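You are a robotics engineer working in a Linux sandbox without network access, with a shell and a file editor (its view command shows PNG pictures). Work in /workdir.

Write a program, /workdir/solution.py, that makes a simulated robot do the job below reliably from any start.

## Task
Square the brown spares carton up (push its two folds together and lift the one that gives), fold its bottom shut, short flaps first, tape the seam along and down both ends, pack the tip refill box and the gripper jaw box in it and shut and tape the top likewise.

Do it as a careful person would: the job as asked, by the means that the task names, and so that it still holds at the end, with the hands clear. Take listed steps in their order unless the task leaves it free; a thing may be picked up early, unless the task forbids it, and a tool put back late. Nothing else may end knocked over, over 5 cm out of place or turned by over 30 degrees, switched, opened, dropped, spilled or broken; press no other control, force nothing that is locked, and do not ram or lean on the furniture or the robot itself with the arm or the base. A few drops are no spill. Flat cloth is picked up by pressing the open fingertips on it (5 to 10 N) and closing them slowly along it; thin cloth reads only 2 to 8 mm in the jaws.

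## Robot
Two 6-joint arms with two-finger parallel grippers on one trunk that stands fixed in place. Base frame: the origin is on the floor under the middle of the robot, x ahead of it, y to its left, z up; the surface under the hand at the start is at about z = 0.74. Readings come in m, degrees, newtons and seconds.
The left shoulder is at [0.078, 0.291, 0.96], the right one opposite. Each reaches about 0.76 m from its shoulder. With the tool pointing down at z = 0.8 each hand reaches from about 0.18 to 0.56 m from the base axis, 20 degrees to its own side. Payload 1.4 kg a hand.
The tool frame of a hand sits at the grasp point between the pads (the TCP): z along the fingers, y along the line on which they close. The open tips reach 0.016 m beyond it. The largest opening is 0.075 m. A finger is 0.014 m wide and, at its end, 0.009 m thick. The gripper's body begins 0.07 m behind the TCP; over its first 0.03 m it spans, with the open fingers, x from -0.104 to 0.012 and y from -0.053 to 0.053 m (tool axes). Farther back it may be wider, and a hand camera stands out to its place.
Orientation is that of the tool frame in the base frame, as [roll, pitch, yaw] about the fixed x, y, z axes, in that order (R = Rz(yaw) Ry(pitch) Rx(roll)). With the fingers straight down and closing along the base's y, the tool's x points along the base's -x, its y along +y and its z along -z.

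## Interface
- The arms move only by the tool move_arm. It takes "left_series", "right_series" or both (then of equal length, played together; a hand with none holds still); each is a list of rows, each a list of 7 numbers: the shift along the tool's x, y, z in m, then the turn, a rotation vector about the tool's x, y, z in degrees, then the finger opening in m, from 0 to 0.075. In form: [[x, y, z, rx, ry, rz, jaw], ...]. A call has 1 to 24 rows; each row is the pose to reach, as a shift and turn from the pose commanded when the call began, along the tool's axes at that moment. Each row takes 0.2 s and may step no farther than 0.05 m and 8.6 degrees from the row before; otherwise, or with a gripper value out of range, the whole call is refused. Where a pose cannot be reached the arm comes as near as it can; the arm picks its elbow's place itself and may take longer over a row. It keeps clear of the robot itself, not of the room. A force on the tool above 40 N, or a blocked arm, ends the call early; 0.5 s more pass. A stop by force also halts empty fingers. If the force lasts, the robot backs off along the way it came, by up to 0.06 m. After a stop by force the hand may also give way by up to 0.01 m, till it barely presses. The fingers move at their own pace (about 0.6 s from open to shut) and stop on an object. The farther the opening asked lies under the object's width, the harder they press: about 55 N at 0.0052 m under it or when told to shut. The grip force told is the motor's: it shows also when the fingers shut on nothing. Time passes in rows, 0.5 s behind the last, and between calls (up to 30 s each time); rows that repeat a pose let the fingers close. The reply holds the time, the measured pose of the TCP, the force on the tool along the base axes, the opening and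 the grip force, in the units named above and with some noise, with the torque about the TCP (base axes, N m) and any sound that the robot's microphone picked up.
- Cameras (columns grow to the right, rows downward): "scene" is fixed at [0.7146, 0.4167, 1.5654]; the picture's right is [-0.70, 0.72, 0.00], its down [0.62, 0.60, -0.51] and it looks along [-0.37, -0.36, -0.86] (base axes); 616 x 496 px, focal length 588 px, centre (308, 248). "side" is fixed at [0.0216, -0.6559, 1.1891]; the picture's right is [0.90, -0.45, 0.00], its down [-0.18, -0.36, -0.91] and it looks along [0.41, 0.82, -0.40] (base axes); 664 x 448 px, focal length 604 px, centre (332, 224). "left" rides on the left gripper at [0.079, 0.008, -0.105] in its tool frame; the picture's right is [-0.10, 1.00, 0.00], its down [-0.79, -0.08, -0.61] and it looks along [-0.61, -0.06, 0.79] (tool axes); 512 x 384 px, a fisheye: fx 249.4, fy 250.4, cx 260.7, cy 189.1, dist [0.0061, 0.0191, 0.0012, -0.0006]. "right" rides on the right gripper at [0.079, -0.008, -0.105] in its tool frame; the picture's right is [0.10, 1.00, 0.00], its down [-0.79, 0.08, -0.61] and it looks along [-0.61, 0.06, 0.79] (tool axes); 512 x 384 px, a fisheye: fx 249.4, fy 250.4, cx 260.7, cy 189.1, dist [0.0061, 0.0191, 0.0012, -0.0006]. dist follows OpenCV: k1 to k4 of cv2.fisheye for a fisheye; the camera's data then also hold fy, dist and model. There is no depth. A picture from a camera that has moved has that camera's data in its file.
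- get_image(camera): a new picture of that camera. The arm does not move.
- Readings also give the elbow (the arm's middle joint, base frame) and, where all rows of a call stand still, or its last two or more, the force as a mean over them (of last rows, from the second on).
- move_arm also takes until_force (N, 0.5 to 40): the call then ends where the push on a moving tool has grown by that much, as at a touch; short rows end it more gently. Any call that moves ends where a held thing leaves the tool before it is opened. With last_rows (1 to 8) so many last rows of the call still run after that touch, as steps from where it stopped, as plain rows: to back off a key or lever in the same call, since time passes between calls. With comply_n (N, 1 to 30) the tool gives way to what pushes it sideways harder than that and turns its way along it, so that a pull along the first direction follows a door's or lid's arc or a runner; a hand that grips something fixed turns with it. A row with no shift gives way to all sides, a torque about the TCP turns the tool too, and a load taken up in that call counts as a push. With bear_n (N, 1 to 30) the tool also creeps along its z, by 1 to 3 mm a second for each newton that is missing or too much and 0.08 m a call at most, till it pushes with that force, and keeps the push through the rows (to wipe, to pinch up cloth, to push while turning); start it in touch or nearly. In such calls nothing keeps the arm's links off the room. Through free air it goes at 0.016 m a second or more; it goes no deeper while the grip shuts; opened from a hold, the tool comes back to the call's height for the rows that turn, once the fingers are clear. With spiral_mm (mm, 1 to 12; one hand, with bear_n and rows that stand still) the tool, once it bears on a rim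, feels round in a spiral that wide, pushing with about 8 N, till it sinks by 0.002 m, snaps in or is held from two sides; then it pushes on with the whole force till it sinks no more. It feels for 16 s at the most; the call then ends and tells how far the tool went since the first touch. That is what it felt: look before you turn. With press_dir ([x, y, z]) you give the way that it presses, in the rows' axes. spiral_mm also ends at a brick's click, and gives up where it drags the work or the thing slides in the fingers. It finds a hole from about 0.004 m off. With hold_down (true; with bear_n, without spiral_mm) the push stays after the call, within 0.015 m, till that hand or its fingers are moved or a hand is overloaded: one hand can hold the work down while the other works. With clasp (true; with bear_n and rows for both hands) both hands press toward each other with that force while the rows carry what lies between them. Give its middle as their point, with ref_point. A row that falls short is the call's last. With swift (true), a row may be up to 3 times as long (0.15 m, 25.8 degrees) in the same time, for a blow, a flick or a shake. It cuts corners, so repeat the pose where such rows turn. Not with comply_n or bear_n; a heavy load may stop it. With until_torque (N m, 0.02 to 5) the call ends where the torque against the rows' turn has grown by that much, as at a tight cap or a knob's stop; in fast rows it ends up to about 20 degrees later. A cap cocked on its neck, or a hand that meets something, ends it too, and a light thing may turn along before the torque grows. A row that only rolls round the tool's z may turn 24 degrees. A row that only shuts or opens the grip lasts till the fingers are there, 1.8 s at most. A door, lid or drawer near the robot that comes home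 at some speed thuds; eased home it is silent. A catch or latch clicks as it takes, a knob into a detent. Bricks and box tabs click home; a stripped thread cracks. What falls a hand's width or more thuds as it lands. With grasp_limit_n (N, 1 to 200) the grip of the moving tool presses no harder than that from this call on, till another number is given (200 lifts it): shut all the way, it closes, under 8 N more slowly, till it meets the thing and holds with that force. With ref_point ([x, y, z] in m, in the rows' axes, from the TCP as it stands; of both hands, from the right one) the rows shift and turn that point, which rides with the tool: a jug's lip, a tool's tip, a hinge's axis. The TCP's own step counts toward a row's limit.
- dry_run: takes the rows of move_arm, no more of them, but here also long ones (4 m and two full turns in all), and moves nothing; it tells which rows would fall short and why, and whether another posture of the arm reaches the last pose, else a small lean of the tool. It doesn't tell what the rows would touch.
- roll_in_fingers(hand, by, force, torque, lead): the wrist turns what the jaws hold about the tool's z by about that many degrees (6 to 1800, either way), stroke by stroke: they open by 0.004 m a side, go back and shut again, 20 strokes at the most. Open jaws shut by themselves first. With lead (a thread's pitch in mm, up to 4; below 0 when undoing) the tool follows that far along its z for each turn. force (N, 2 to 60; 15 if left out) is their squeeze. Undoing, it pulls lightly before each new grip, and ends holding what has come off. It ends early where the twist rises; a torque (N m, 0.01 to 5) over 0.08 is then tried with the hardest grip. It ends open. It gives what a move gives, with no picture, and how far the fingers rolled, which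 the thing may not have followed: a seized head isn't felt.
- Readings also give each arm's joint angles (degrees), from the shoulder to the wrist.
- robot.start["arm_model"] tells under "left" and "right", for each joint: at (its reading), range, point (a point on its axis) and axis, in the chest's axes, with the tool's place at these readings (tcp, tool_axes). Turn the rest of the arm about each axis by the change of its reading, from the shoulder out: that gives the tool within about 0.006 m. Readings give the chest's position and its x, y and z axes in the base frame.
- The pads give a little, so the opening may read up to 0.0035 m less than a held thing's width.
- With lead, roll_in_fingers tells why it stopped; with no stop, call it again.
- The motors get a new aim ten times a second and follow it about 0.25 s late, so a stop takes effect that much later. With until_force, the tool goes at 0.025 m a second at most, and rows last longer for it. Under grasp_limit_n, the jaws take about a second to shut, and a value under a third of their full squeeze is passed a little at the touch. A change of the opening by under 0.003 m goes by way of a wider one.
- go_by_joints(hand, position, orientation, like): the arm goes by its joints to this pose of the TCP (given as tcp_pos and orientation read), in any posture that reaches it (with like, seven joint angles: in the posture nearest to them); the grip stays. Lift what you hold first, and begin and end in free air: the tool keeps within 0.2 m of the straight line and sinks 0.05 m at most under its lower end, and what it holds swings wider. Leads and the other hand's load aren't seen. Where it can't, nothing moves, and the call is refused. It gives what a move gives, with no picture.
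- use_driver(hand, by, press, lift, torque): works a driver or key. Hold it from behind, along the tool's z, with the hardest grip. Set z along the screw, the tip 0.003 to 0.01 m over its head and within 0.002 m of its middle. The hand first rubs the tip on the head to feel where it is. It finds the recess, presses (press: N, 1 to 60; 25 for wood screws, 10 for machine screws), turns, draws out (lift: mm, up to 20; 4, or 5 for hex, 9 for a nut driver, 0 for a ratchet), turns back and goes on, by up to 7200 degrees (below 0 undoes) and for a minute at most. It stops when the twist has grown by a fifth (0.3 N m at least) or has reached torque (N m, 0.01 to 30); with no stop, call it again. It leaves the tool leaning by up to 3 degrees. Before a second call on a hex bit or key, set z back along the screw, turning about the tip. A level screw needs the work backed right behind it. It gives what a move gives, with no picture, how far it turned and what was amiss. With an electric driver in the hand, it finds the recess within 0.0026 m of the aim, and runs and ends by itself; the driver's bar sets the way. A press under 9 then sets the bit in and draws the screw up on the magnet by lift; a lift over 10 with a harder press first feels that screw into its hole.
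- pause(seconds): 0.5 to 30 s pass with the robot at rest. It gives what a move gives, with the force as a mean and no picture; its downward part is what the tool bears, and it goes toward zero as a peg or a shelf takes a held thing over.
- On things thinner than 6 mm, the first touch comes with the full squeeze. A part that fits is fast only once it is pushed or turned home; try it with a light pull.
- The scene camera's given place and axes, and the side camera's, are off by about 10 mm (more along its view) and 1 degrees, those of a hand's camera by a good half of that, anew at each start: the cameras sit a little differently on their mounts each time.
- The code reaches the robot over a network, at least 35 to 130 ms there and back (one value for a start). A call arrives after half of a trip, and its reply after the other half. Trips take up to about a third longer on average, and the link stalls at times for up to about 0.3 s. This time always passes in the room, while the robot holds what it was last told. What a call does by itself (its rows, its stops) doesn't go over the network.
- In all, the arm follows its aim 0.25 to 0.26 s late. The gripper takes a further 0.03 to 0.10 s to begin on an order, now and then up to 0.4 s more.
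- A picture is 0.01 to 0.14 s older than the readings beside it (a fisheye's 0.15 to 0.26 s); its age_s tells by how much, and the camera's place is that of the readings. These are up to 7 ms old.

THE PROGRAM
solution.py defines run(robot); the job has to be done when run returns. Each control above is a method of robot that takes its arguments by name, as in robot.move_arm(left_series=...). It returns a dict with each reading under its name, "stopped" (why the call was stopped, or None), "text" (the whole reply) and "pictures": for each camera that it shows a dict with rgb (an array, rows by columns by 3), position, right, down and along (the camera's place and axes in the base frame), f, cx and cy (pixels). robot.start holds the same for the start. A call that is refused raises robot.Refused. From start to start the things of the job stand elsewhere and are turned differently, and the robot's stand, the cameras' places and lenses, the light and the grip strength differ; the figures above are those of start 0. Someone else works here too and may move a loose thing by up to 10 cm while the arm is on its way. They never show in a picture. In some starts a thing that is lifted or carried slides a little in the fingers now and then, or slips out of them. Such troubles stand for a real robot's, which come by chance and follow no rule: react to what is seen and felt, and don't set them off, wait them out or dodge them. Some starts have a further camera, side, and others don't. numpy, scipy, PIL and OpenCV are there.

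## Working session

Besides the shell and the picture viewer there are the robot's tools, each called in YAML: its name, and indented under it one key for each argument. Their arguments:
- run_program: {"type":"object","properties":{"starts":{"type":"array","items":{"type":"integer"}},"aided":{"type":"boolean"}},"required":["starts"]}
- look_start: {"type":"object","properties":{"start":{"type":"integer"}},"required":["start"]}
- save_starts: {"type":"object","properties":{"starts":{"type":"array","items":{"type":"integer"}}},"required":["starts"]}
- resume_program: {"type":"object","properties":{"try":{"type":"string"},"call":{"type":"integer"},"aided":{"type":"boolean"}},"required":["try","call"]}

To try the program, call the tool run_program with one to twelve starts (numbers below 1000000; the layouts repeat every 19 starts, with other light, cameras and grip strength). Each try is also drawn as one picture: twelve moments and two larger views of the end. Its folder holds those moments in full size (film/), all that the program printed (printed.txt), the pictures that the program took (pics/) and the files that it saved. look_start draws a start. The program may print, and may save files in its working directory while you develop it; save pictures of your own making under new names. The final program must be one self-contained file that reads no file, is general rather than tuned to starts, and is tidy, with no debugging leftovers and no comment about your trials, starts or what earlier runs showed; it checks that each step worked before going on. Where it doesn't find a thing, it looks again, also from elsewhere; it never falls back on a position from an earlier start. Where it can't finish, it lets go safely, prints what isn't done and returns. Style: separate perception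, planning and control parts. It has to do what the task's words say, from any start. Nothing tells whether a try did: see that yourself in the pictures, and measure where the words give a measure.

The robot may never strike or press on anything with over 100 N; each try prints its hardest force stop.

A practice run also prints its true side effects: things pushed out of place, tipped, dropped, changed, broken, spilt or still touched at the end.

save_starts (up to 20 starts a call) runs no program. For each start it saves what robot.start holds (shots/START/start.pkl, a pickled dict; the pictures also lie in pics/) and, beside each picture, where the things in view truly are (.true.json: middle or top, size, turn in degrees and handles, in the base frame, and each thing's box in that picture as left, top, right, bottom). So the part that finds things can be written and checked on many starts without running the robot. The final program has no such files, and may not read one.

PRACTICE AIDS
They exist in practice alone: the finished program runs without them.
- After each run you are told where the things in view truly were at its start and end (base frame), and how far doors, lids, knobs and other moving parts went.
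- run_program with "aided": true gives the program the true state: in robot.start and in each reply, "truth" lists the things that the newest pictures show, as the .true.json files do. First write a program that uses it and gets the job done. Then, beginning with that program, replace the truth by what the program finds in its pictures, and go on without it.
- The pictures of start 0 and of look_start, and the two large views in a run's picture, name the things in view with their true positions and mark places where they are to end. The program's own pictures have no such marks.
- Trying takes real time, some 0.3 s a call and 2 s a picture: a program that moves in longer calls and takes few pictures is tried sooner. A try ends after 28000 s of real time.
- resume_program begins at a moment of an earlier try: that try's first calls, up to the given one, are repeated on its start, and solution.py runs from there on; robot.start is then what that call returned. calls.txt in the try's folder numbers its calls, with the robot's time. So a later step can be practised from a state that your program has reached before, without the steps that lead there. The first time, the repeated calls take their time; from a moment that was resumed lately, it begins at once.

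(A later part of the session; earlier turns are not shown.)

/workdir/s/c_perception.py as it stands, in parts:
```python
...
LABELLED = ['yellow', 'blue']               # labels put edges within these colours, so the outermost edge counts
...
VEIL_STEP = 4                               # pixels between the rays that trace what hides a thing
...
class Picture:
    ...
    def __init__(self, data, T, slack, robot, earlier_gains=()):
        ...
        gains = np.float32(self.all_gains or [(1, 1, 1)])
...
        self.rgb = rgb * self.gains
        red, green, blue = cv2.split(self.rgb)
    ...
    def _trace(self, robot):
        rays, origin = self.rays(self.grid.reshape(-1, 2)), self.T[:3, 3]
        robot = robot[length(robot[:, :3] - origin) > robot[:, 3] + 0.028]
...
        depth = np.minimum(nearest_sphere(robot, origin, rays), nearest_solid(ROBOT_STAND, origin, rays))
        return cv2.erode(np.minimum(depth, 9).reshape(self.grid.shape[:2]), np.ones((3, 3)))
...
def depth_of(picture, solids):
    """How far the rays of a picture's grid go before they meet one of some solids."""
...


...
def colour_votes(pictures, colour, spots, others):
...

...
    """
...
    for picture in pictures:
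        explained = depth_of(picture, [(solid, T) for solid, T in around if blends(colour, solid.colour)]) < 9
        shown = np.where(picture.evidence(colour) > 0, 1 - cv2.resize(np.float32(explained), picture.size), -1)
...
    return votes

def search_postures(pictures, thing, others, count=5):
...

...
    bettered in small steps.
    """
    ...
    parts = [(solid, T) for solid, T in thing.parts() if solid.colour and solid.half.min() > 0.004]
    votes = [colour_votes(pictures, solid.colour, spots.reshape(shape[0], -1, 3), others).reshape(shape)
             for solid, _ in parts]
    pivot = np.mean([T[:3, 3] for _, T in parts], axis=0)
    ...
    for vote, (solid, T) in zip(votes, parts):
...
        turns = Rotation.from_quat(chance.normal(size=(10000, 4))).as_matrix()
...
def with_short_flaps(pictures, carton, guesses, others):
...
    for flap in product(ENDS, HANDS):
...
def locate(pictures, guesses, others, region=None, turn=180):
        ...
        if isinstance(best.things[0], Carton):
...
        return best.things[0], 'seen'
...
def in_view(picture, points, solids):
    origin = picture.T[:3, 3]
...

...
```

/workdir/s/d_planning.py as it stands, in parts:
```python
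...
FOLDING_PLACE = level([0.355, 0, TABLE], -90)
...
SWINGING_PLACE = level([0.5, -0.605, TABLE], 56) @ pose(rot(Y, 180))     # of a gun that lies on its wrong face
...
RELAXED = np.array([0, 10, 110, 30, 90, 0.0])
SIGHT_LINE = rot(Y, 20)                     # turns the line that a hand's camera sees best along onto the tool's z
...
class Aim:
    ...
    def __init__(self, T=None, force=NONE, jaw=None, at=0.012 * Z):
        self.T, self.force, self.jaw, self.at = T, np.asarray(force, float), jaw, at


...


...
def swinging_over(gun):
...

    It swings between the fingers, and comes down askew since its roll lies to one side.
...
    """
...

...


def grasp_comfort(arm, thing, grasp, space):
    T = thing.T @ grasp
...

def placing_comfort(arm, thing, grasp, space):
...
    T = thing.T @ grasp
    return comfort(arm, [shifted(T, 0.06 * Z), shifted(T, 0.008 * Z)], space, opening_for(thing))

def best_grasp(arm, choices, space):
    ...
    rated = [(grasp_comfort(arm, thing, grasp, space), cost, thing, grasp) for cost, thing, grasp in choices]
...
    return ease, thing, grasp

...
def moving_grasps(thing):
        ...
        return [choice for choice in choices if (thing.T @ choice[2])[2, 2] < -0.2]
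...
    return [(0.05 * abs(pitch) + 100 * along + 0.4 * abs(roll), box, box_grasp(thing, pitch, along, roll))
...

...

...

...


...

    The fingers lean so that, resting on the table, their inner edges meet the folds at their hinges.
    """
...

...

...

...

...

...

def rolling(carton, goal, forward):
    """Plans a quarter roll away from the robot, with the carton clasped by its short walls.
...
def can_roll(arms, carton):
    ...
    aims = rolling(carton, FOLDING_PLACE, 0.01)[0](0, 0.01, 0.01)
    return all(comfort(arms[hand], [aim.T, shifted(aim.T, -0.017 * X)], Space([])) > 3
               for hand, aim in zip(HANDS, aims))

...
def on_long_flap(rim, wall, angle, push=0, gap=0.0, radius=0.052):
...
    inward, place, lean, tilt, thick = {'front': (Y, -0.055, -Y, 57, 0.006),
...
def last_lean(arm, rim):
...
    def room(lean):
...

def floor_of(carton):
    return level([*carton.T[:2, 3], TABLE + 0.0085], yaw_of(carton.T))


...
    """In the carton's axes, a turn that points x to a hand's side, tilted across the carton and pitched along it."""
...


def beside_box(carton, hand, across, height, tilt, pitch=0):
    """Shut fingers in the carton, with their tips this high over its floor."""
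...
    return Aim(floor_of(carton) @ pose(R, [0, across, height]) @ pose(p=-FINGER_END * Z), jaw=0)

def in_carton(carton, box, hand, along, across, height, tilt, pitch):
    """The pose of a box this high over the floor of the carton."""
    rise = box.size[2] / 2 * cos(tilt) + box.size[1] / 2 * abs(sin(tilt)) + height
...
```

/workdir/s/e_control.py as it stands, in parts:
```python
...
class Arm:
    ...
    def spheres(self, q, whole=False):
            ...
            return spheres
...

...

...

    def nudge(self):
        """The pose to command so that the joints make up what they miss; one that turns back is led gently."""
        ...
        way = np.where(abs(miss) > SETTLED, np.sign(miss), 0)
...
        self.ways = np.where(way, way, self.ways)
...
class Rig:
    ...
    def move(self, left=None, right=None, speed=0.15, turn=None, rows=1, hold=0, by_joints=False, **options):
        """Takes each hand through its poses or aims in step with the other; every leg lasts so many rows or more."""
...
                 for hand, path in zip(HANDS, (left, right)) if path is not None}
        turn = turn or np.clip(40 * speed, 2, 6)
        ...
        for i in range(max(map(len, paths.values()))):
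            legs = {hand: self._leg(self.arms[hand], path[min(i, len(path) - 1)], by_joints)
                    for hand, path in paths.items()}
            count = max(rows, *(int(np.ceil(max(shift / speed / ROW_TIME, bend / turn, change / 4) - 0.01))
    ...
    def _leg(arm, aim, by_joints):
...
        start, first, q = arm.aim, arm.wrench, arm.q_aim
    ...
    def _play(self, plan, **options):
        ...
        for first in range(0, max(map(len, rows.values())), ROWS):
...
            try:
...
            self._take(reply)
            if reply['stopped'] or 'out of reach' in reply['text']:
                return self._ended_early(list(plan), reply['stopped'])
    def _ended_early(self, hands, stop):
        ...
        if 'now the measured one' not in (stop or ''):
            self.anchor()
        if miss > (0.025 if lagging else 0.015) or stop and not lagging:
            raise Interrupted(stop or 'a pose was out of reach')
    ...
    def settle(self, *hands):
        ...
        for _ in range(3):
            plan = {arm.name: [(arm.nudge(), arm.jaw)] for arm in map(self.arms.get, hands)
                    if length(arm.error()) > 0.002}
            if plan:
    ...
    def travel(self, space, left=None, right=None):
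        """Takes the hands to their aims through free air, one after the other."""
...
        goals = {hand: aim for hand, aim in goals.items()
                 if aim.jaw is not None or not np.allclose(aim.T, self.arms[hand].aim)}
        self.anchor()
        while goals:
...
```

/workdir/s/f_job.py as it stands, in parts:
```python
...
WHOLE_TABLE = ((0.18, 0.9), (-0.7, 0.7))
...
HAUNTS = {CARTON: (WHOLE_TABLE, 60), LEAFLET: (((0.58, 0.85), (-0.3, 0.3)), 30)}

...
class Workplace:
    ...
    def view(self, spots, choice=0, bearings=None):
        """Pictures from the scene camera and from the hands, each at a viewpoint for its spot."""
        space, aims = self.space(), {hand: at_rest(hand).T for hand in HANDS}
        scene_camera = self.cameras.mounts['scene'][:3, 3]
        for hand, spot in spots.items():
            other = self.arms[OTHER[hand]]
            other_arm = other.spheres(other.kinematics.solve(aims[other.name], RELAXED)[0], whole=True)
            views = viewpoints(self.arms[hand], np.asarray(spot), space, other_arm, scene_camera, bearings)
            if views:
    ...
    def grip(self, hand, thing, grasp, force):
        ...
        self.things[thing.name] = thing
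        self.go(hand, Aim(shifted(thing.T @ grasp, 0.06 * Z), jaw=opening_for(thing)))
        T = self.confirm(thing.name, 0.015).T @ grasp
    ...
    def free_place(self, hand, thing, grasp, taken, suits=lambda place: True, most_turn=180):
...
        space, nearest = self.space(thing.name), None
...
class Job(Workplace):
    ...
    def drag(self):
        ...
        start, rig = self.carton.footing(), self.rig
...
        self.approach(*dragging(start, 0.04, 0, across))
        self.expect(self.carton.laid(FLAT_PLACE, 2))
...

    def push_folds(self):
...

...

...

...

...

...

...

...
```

```bash
cd /workdir; python3 - <<'E'
from sub import *
# ---- perception
sub('c',"FALLING_ROOM = ((0.17, 0.8), (-0.85, 0.5), (TABLE - 0.01, TABLE + 0.28))    # where a dropped thing may have come to rest",
 "FALLING_ROOM = ((0.17, 0.8), (-0.85, 0.5), (TABLE - 0.01, TABLE + 0.28))    # where a dropped thing may come to rest")
sub('c',"        self.gains = np.median(gains / gains[:, 1:2], axis=0) * gains[-1, 1]    # a camera's cast stays, its exposure changes\n",
 "        cast, exposure = np.median(gains / gains[:, 1:2], axis=0), gains[-1, 1]     # only the exposure changes\n        self.gains = cast * exposure\n")
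sub('c',"        robot = robot[length(robot[:, :3] - origin) > robot[:, 3] + 0.028] * [1, 1, 1, 1.2] + [0, 0, 0, 0.004 + self.slack[0]]\n",
 "        robot = robot[length(robot[:, :3] - origin) > robot[:, 3] + 0.028]\n        robot = robot * [1, 1, 1, 1.2] + [0, 0, 0, 0.004 + self.slack[0]]\n")
sub('c',"    return nearest_solid(solids, picture.T[:3, 3], picture.rays(picture.grid.reshape(-1, 2))).reshape(picture.veil.shape)\n",
 "    rays = picture.rays(picture.grid.reshape(-1, 2))\n    return nearest_solid(solids, picture.T[:3, 3], rays).reshape(picture.veil.shape)\n")
cut('c','    """For each spot of a table, how many','    return votes','''    """For each of an array of spots, how many pictures show a colour there, less those that don't.

    A colour that another thing explains doesn't count.
    """
    around, votes, points = solids_of(others), np.zeros(spots.shape[:2]), spots.reshape(-1, 3)
    for picture in pictures:
        explained = depth_of(picture, [(solid, T) for solid, T in around if blends(colour, solid.colour)]) < 9
        shown = np.where(picture.evidence(colour) > 0, 1 - cv2.resize(np.float32(explained), picture.size), -1)
        seen = picture.sees(points, np.minimum(picture.veil, depth_of(picture, around)))
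        votes += sample(shown, picture.project(points).reshape(*votes.shape, 2)) * seen.reshape(votes.shape)
''')
sub('c',"    Each try begins with one of the thing's solids where its colour has the most votes. The best are bettered in small steps.",
 "    Each try begins with one of the thing's solids where its colour has the most votes. The best tries are\n    bettered in small steps.")
sub('c',"    votes = [colour_votes(pictures, solid.colour, spots.reshape(shape[0], -1, 3), others).reshape(shape) for solid, _ in parts]",
 "    votes = [colour_votes(pictures, solid.colour, spots.reshape(shape[0], -1, 3), others).reshape(shape)\n             for solid, _ in parts]")
sub('c',"        seeds = np.argsort(-uniform_filter(vote, int(2 * solid.half.min() / cell)).ravel())[:int(np.prod(2 * solid.half / cell))]",
 "        size = 2 * solid.half / cell\n        seeds = np.argsort(-uniform_filter(vote, int(size.min())).ravel())[:int(size.prod())]")
sub('c','''    """Short flaps show too few edges to be measured: each gets its first guessed angle, unless another fits clearly better."""''',
 '''    """Short flaps show too few edges to be measured: each gets its first guess, unless another fits clearly better."""''')
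sub('c',"            return with_short_flaps(list(map(Picture.seen_from, pictures, best.cameras)), best.things[0], guesses, others), 'seen'",
 "            aligned = list(map(Picture.seen_from, pictures, best.cameras))\n            return with_short_flaps(aligned, best.things[0], guesses, others), 'seen'")
sub('c',"""    origin = picture.T[:3, 3]
    return picture.sees(points) & (nearest_solid(solids, origin, unit(points - origin)) > length(points - origin) - 0.012)""",
"""    origin = picture.T[:3, 3]
    free = nearest_solid(solids, origin, unit(points - origin)) > length(points - origin) - 0.012
    return picture.sees(points) & free""")
# ---- planning
sub('d',"TAPING_PLACES = [level([x, y, TABLE], yaw) for x, y, yaw in ((0.42, -0.035, -33), (0.41, -0.035, -34), (0.405, -0.035, -37))]",
 "TAPING_PLACES = [level([x, -0.035, TABLE], yaw) for x, yaw in ((0.42, -33), (0.41, -34), (0.405, -37))]")
sub('d',"    It swings between the fingers, and comes down askew since its roll lies to one side. Gives the tool's and the gun's poses.",
 "    It swings between the fingers, and comes down askew since its roll lies to one side.\n    Gives the tool's poses and the gun's.")
sub('d',"""    T = thing.T @ grasp
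    return comfort(arm, [shifted(T, 0.06 * Z), T], Space(space.solids + thing.bulk()), min(thing.grip.width + 0.028, JAW_OPEN))""",
"""    T = thing.T @ grasp
    return comfort(arm, [shifted(T, 0.06 * Z), T], Space(space.solids + thing.bulk()), opening_for(thing))""")
sub('d','''    """As grasp_comfort, but without what is the same at every place: the fingers' gaps to the thing and to the table."""''',
 '''    """As grasp_comfort, but without what is alike at every place: the fingers' gaps to the thing and the table."""''')
sub('d',"space, min(thing.grip.width + 0.028, JAW_OPEN))","space, opening_for(thing))")
sub('d',"def grasp_comfort(","def opening_for(thing):\n    return min(thing.grip.width + 0.028, JAW_OPEN)\n\n\ndef grasp_comfort(")
sub('d',"""    return [(0.05 * abs(pitch) + 100 * along + 0.4 * abs(roll), box, box_grasp(thing, pitch, along, roll))
            for box, pitch, along, roll in product((thing, turned_round(thing)), (-20, 0, 20, 40), (0, 0.03), (0, 15, -15))]""",
"""    ways = product((thing, turned_round(thing)), (-20, 0, 20, 40), (0, 0.03), (0, 15, -15))
    return [(0.05 * abs(pitch) + 100 * along + 0.4 * abs(roll), box, box_grasp(thing, pitch, along, roll))
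            for box, pitch, along, roll in ways]""")
sub('d',"    return all(comfort(arms[hand], [aim.T, shifted(aim.T, -0.017 * X)], Space([])) > 3 for hand, aim in zip(HANDS, aims))",
 "    return all(comfort(arms[hand], [aim.T, shifted(aim.T, -0.017 * X)], Space([])) > 3\n               for hand, aim in zip(HANDS, aims))")
sub('d','''    """Shut fingers on the outside of a long flap: the right hand's on the front one, the left hand's on the back one."""''',
 '''    """Shut fingers on the outside of a long flap: the right hand's on the front, the left hand's on the back one."""''')
sub('d','''    """How far the gun leans at the left wall: well clear of its blade's cutting, if the wrist has that room at the robot's stand."""''',
 '''    """How far the gun leans at the left wall: so far that its blade keeps off, if the wrist has the room for that."""''')
sub('d',"    return floor_of(carton) @ pose(rot(X, -tilt) @ rot(Z, 180 * (hand == 'left')) @ rot(Y, pitch), [along, across, rise])",
 "    return floor_of(carton) @ pose(leaning(hand, tilt, pitch), [along, across, rise])")
sub('d',"    R = rot(X, -tilt) @ rot(Z, 180 * (hand == 'left')) @ rot(Y, pitch) @ np.diag([1, -1, -1])","    R = leaning(hand, tilt, pitch) @ np.diag([1, -1, -1])")
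cut('d',"def floor_of(","def in_carton(","")
sub('d',"def beside_box(",'''def floor_of(carton):
    return level([*carton.T[:2, 3], TABLE + 0.0085], yaw_of(carton.T))


def leaning(hand, tilt, pitch):
    """In the carton's axes, a turn that points x to a hand's own side, tilted across the carton and pitched along it."""
    return rot(X, -tilt) @ rot(Z, 180 * (hand == 'left')) @ rot(Y, pitch)


def beside_box(''')
sub('d',"that points x to a hand's own side, tilted across the carton and pitched along it.","that points x to a hand's side, tilted across the carton and pitched along it.")
sub('d',"""    ease, _, thing, grasp = max(rated, key=lambda choice: (choice[0] > 3, min(choice[0], 20) - choice[1]))
""","""    ease, _, thing, grasp = max(rated, key=lambda choice: (choice[0] > 3, min(choice[0], 20) - choice[1]),
                                default=(-np.inf, 0, None, None))
""")
sub('d',"def rolling(",'''def dragging_line(arms, start, goal):
    """How far from its middle the hands best press on the flat carton, to drag it from one footing to another."""
    def ease(across):
        ways = zip(dragging(start, 0.03, 0, across), dragging(goal, 0.03, 0, across))
        return min(15, *(comfort(arms[hand], [aim.T for aim in way], Space([])) for hand, way in zip(HANDS, ways)))

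    return max((0, -0.03, 0.03, -0.06, -0.09), key=ease)


class Folds:
    """The hands' aims at the two folds of a lying carton, counted along it and upward from where the folds are.

    The fingers lean so that, resting on the table, their inner edges meet the folds at their hinges.
    """
    TILTS = ((12, 30), (10, 33), (11, 31))

    def __init__(self, carton, choice):
        self.footing, self.wall = carton.footing(), carton.angles['wall']
        self.way = self.footing[:3, 0]
        self.left_tilt, self.right_tilt = self.TILTS[choice % len(self.TILTS)]
        self.places = np.array([[-LONG / 2, 0.004], [LONG / 2 + WIDE * cos(self.wall), 0.004 + WIDE * sin(self.wall)]])

    def left(self, along=0.0, height=0.0, push=0, press=0, tilt=None):
        tilt = self.left_tilt if tilt is None else tilt
        height += 2 * FINGER_THICK * (sin(tilt) - sin(self.left_tilt))
        T = edge_on(self.footing, 'left', *(self.places[0] + (along, height)), tilt)
        return Aim(T, push * self.way - press * Z, 0)

    def right(self, along=0.0, height=0.0, push=0, press=0):
        T = edge_on(self.footing, 'right', *(self.places[1] + (along, height)), self.right_tilt)
        return Aim(T, -push * self.way - press * Z, 0)

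    def corner(self, wall, push, press):
        """The right hand on its fold when the walls stand at this angle."""
        T = edge_on(self.footing, 'right', self.places[0, 0] + LONG + WIDE * cos(wall), 0.003 + WIDE * sin(wall), 29)
        return Aim(T, -push * self.way - press * Z)

    def reached(self, arms, tilt=None):
        """How far the left and the right fingertips are from their folds: first along the carton, then upward."""
        aims = self.left(tilt=tilt), self.right()
        steps = np.array([apply(arms[hand].T - aim.T, FINGER_END * Z) for hand, aim in zip(HANDS, aims)])
        return steps @ self.way, steps @ Z

    def correct(self, along=0.0, upward=0.0):
        """Takes note of where the fingers felt the folds to be."""
        self.places[:, 0] += along
        self.places[:, 1] += upward


def rolling(''')
# ---- control
sub('e',"        return np.vstack([spheres, placed_spheres(self.kinematics.forward(q) @ inv(self.load.grasp), self.load.grip.spheres)])",
 "        held = placed_spheres(self.kinematics.forward(q) @ inv(self.load.grasp), self.load.grip.spheres)\n        return np.vstack([spheres, held])")
sub('e',"        self.trim = np.where(way * self.ways > 0.9, self.trim + 0.8 * miss, np.where(way, -0.45 * FRICTION * way, self.trim))",
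 "        turned_back = np.where(way, -0.45 * FRICTION * way, self.trim)\n        self.trim = np.where(way * self.ways > 0.9, self.trim + 0.8 * miss, turned_back)")
sub('e',"""        paths = {hand: [aim if isinstance(aim, Aim) else Aim(aim) for aim in (path if isinstance(path, list) else [path])]
""","""        paths = {hand: list(map(as_aim, path if isinstance(path, list) else [path]))
""")
sub('e',"            legs = {hand: self._leg(self.arms[hand], path[min(i, len(path) - 1)], by_joints) for hand, path in paths.items()}",
 "            legs = {hand: self._leg(self.arms[hand], path[min(i, len(path) - 1)], by_joints)\n                    for hand, path in paths.items()}")
sub('e','''"""A function that gives pose and wrench along the way to an aim; its length, its turn and its change of force."""''',
 '''"""A function that gives pose and wrench on the way to an aim; that way's length, turn and change of force."""''')
cut('e',"            series = {}\n","            self._take(reply)\n","""            parts = {hand: rows[hand][first:first + ROWS] for hand in rows}
            try:
                reply = self.robot.move_arm(**{hand + '_series': self.arms[hand].series(part)
                                               for hand, part in parts.items()}, **options)
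            except self.robot.Refused as refusal:
                return self._ended_early(list(plan), f'refused: {refusal}')
            for hand, part in parts.items():
                self.arms[hand].commanded = part[-1][0]
""")
sub('e',"    def nudge(self):",'''    def series(self, rows):
        """The rows of move_arm for some pairs of a pose to command and an opening."""
        return [[*untwist(inv(self.commanded) @ T).tolist(), float(np.clip(jaw, 0, JAW_OPEN))] for T, jaw in rows]

    def nudge(self):''')
sub('e',"            plan = {arm.name: [(arm.nudge(), arm.jaw)] for arm in map(self.arms.get, hands) if length(arm.error()) > 0.002}",
 "            plan = {arm.name: [(arm.nudge(), arm.jaw)] for arm in map(self.arms.get, hands)\n                    if length(arm.error()) > 0.002}")
cut('e',"        goals = {hand: aim if isinstance","        self.anchor()\n        while","""        goals = {hand: as_aim(aim) for hand, aim in zip(HANDS, (left, right)) if aim is not None}
        goals = {hand: aim for hand, aim in goals.items()
                 if aim.jaw is not None or not np.allclose(aim.T, self.arms[hand].aim)}
""")
sub('d',"""        self.T, self.force, self.jaw, self.at = T, np.asarray(force, float), jaw, at
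""","""        self.T, self.force, self.jaw, self.at = T, np.asarray(force, float), jaw, at


def as_aim(pose_or_aim):
    return pose_or_aim if isinstance(pose_or_aim, Aim) else Aim(pose_or_aim)
""")
# ---- job
sub('f',"HAUNTS = {CARTON: (WHOLE_TABLE, 60), LEAFLET: (((0.58, 0.85), (-0.3, 0.3)), 30)}    # where to search, and how far turned",
 "# Where a thing is searched for, and how far it may be turned; others may lie anywhere and anyhow.\nHAUNTS = {CARTON: (WHOLE_TABLE, 60), LEAFLET: (((0.58, 0.85), (-0.3, 0.3)), 30)}")
sub('f',"        space, aims = self.space(), {hand: at_rest(hand).T for hand in HANDS}\n","        space, aims = self.space(), {hand: at_rest(hand).T for hand in HANDS}\n        scene_camera = self.cameras.mounts['scene'][:3, 3]\n")
sub('f',"space, other_arm, self.cameras.mounts['scene'][:3, 3], bearings)","space, other_arm, scene_camera, bearings)")
sub('f','''"""The nearest place for a thing that is clear of the polygons taken and of the other things; if can be, one that suits."""''',
 '''"""The nearest place for a thing clear of the polygons taken and of other things; if can be, one that suits."""''')
sub('f',"jaw=thing.grip.width + 0.028))","jaw=opening_for(thing)))")
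cut('f',"        across = max((0, -0.03","        self.approach(*dragging","        across = dragging_line(self.arms, start, FLAT_PLACE)\n")
cut('f',"    def push_folds(self):","    # -------------------------------------------------------------------------------------- moving the carton",'''    def push_folds(self):
        """Pushes the two folds together and lifts the right one; where that has begun, it goes on from there."""
        folds = Folds(self.carton, self.pushes)
        flat = folds.wall < 10
        self.approach(folds.left(-0.02, 0.03, tilt=0 if flat else 37), folds.right(0.014, 0.03))
        self.expect(*(self.carton.laid(folds.footing, wall) for wall in (85, 60, 40, 20, 2)))
        self.pushes += 1
        if flat:
            self.feel_folds(folds)
            self.lift_fold(folds)
        else:
            self.rig.move([folds.left(-0.02, tilt=30), folds.left(press=2, tilt=30)],
                          [folds.right(0.014), folds.right()], speed=0.04)
        self.raise_walls(folds, least_tilt=0 if flat else 30)
        self.find(CARTON)

    def feel_folds(self, folds):
        """Feels for the table beside the flat carton, and then for its folds."""
        rig, left, right = self.rig, folds.left, folds.right
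        rig.move(left(-0.012, 0.012, tilt=0), right(0.009, 0.012), speed=0.08)
        rig.move(left(-0.012, press=4, tilt=0), right(0.009, press=4), speed=0.04, hold=1)
        along, upward = folds.reached(self.arms, tilt=0)
        folds.correct(upward=upward)
        for height in (0.002, 0.0035, 0.005):
            rig.move([left(-0.012, height, tilt=0), left(along[1] + 0.003, height, 4, tilt=0)], speed=0.025, hold=1)
            along, _ = folds.reached(self.arms, tilt=0)
            if along[0] - along[1] > -0.006:
                break
        if not -0.006 < along[0] - along[1] < 0.012:
            raise Interrupted('the fingers missed the folds')
        folds.correct(along)
        rig.move_both([(left(push=push, press=press), right(push=push, press=press))
                       for push, press in ((2, 7), (8, 4))], hold=1)
        folds.correct(*folds.reached(self.arms))

    def lift_fold(self, folds):
        """Pushes harder and harder while the right hand draws its fold up, till that gives."""
        for push in (8, 16, 20, 24, 26, 29, 32)[:4 + self.pushes]:
            self.rig.move(folds.left(push=push, press=2 + 0.1 * push), folds.right(-0.0013, 0.03, push, -0.5),
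                          speed=0.04, hold=2)
            along, upward = folds.reached(self.arms)
            if along[0] - along[1] > 0.05:
                raise Interrupted('a finger slipped off its fold')
            if upward[1] > 0.046:
                return

    def raise_walls(self, folds, least_tilt):
        """Takes the walls past square and holds them there, so that they spring back square."""
        rig = self.rig
        for wall, tilt, push, press in ((30, 13, 6, -1), (45, 15, 5, 0), (65, 25, 5, 1), (85, 38, 5, 3),
                                        (100, 46, 4, 8)):
            if wall > folds.wall + 5:
                rig.move(folds.left(push=push - 1, press=2, tilt=max(tilt, least_tilt)),
                         folds.corner(wall, push, press), speed=0.06)
                if length(self.arms['right'].error()) > 0.03:
                    raise Interrupted('the folds did not give')
        rig.move([folds.left(-0.025, 0.015, tilt=46), folds.left(-0.14, 0.08, tilt=38)])
        for wall, press in ((115, 7), (130, 5), (140, 5)):
            rig.move(right=folds.corner(wall, 1, press), speed=0.05)
        rig.pause(3)
        for wall, press in ((115, 5), (90, 4)):
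            rig.move(right=folds.corner(wall, 0, press), speed=0.05)
        rig.move(right=shifted(self.arms['right'].aim, 0.03 * folds.way + 0.04 * Z), speed=0.04)

''')
sub('f',"            return [pinching(between(start, end, share), hand, height, jaw, wall + share * (91 - wall)) for hand in HANDS]",
 "            rim = between(start, end, share)\n            return [pinching(rim, hand, height, jaw, wall + share * (91 - wall)) for hand in HANDS]")
sub('f',"        rig.move_both([aims(angle, 2) for angle in range(first + 15, 151, 15)] + [aims(160, 3), aims(165, 5)], speed=0.05)",
 "        rig.move_both([*(aims(angle, 2) for angle in range(first + 15, 151, 15)), aims(160, 3), aims(165, 5)],\n                      speed=0.05)")
sub('f',"""        rig.move([steady(1), steady()], [on_long_flap(rim, 'front', *place) for place in ((70, 3), (50, 0), (45, 0, 0.02))],
                 speed=0.06)""","""        rig.move([steady(1), steady()],
                 [on_long_flap(rim, 'front', *place) for place in ((70, 3), (50, 0), (45, 0, 0.02))], speed=0.06)""")
sub('f',"""        rig.move([on_long_flap(rim, 'back', a, 6) for a in angles], [against_front_wall(rim, 0, 6 * cos(a)) for a in angles],
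                 speed=0.04)""","""        rig.move([on_long_flap(rim, 'back', a, 6) for a in angles],
                 [against_front_wall(rim, 0, 6 * cos(a)) for a in angles], speed=0.04)""")
sub('f',"        return Aim(gun_on_seam(rim, along, height, lean) @ grasp, upward * Z - forward * rim[:3, 0], at=inv(grasp)[:3, 3])",
 "        force = upward * Z - forward * rim[:3, 0]\n        return Aim(gun_on_seam(rim, along, height, lean) @ grasp, force, at=inv(grasp)[:3, 3])")
cut('f',"    def tape(self):","    def stow_gun(",'''    def tape(self):
        """Holds the long flaps shut and lays one strip up the right wall, along the seam and down the left wall."""
        self.take_gun()
        self.go('right', self.on_seam(0.145, 0.04, -8))
        self.rig.move(right=self.on_seam(0.145, 0.03, -8), speed=0.04)
        self.measure_grasp('right')
        self.hold_flaps()
        self.start_strip()
        lean = last_lean(self.arms['right'], self.carton.rim())
        self.run_strip(lean)
        self.end_strip(lean)

    def hold_flaps(self):
        rim = self.carton.rim()
        self.approach(on_both_flaps(rim, 50, height=0.03), None)
        self.expect(self.carton.folded(front=90, back=90))
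        self.rig.move([on_both_flaps(rim, angle, 15 * sin(angle) * (angle > 50)) for angle in range(50, 91, 10)],
                      speed=0.04)
        self.confirm(CARTON)

    def start_strip(self):
        """Rolls up the right wall, harder if the tape isn't heard to unwind, and on till the tape holds the flaps."""
        rig, gun, rim = self.rig, self.on_seam, self.carton.rim()
        for push in (5.5, 7, 8.5):
            rig.heard()
            rig.move(right=[gun(0.138, -0.01, -8), gun(0.135, -0.046, -8)], speed=0.06)
            rig.move(right=[gun(AT_WALL, -0.045, -8), gun(AT_WALL, -0.042, -8, push)], speed=0.04, hold=3)
            rig.move(right=gun(AT_WALL, -0.012, -8, push, 1), speed=0.03)
            if 'rip' in rig.heard():
                break
        rig.move(right=[gun(AT_WALL, -0.008, -8, 2, 1), gun(AT_WALL, 0.02, -8, 0, 1), gun(0.10, 0.02, -8),
                        gun(0.098, ROLLER, -8, 1, -8), gun(0.03, ROLLER, -18, 1.5, -8)], speed=0.04)
        held = self.arms['left'].aim
        rig.move(Aim(), speed=0.04)
        rig.move([shifted(held, rim[:3, :3] @ step) for step in ([-0.01, 0, 0.03], [-0.03, 0.08, 0.03])])
        rig.move(beside_seam(rim, -0.04, 0.095, 0.025), by_joints=True)

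    def run_strip(self, lean):
        """Rolls along the rest of the seam; the left hand then holds the carton down beside it."""
        rig, gun, rim = self.rig, self.on_seam, self.carton.rim()
        rig.move(right=[gun(-0.04, ROLLER, 18, 1.5, -8), gun(-0.09, ROLLER, lean, 1.5, -8)], speed=0.04)
        rig.move([beside_seam(rim, -0.02, 0.055, 0.015), beside_seam(rim, -0.02, 0.043)], speed=0.08)
        rig.move(beside_seam(rim, -0.02, 0.043, press=15), speed=0.04)

    def end_strip(self, lean):
        """Rolls round the last edge and down the left wall, and tips the gun till its blade is heard to cut."""
        rig, gun = self.rig, self.on_seam
        rig.move(right=[gun(-0.105, ROLLER, lean, 1.5, -7), gun(-0.108, ROLLER, lean, 1, -1), gun(-0.13, 0.01, lean, 1),
                        gun(-0.13, -0.014, lean), gun(-AT_WALL, -0.014, lean), gun(-AT_WALL, -0.014, lean, -5.5)],
                 speed=0.04, hold=2)
        rig.move(right=gun(-AT_WALL, -0.042, lean, -5.5, -1), speed=0.03)
        rig.heard()
        for lean in (38, 30, 20):
            rig.move(right=gun(-AT_WALL, -0.042, lean, -4), speed=0.04)
            if 'snap' in rig.heard():
                break
        self.strip_laid = True
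        rig.move(right=[gun(-AT_WALL, -0.042, lean), gun(-0.136, -0.04, lean), gun(-0.138, -0.04, 35)], speed=0.06)
        rig.move([Aim(), shifted(self.arms['left'].aim, [-0.01, 0.01, 0.02])], speed=0.06)
        rig.travel(self.space(), at_rest('left'))
        rig.move(right=[gun(-0.138, 0.04, 30), gun(-0.05, 0.07, 0)], speed=0.1)

''')
sub('d',"RELAXED = ","AT_WALL = LONG / 2 + BOARD + ROLLER         # how far along the seam the gun's roller is when it is on a short wall\nRELAXED = ")
sub('f',"        place = self.free_place('right', self.homes[GUN], gun_grasp(), [] if self.packed else [(WORK_AREA, 0)], most_turn=15)",
 "        taken = [] if self.packed else [(WORK_AREA, 0)]\n        place = self.free_place('right', self.homes[GUN], gun_grasp(), taken, most_turn=15)")
sub('f',"""            if any(shows_inside(picture, carton, thing) for picture in self.view(dict.fromkeys(hands, carton.rim()[:3, 3]))):
""","""            pictures = self.view(dict.fromkeys(hands, carton.rim()[:3, 3]))
            if any(shows_inside(picture, carton, thing) for picture in pictures):
""")
E
for f in s/*.py; do awk -v f=$f 'length>120{print substr(f,3,1) NR": "$0}' $f; done; export OMP_NUM_THREADS=1; python3 t/trace.py s 4 2>&1 | tail -3; cmp tmp/trace_s.txt tmp/trace_s_bak16.txt
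```

```text
== 4  shift tip refill box -20,60,15; shift gripper jaw box -40,-80,15; shift tape gun 0,-160,0;The carton is packed, shut and taped.
   calls 522 pics 196 t 1073 cpu 68 gun 0,0,0 place [0.41, -0.035]
522 0740b4cda63f50b84ce7663b05fec00e
```

```bash
cd /workdir; cat tmp/x.py; ./build.sh dev.py tmp/x.py
```

```text
INTS=16
```

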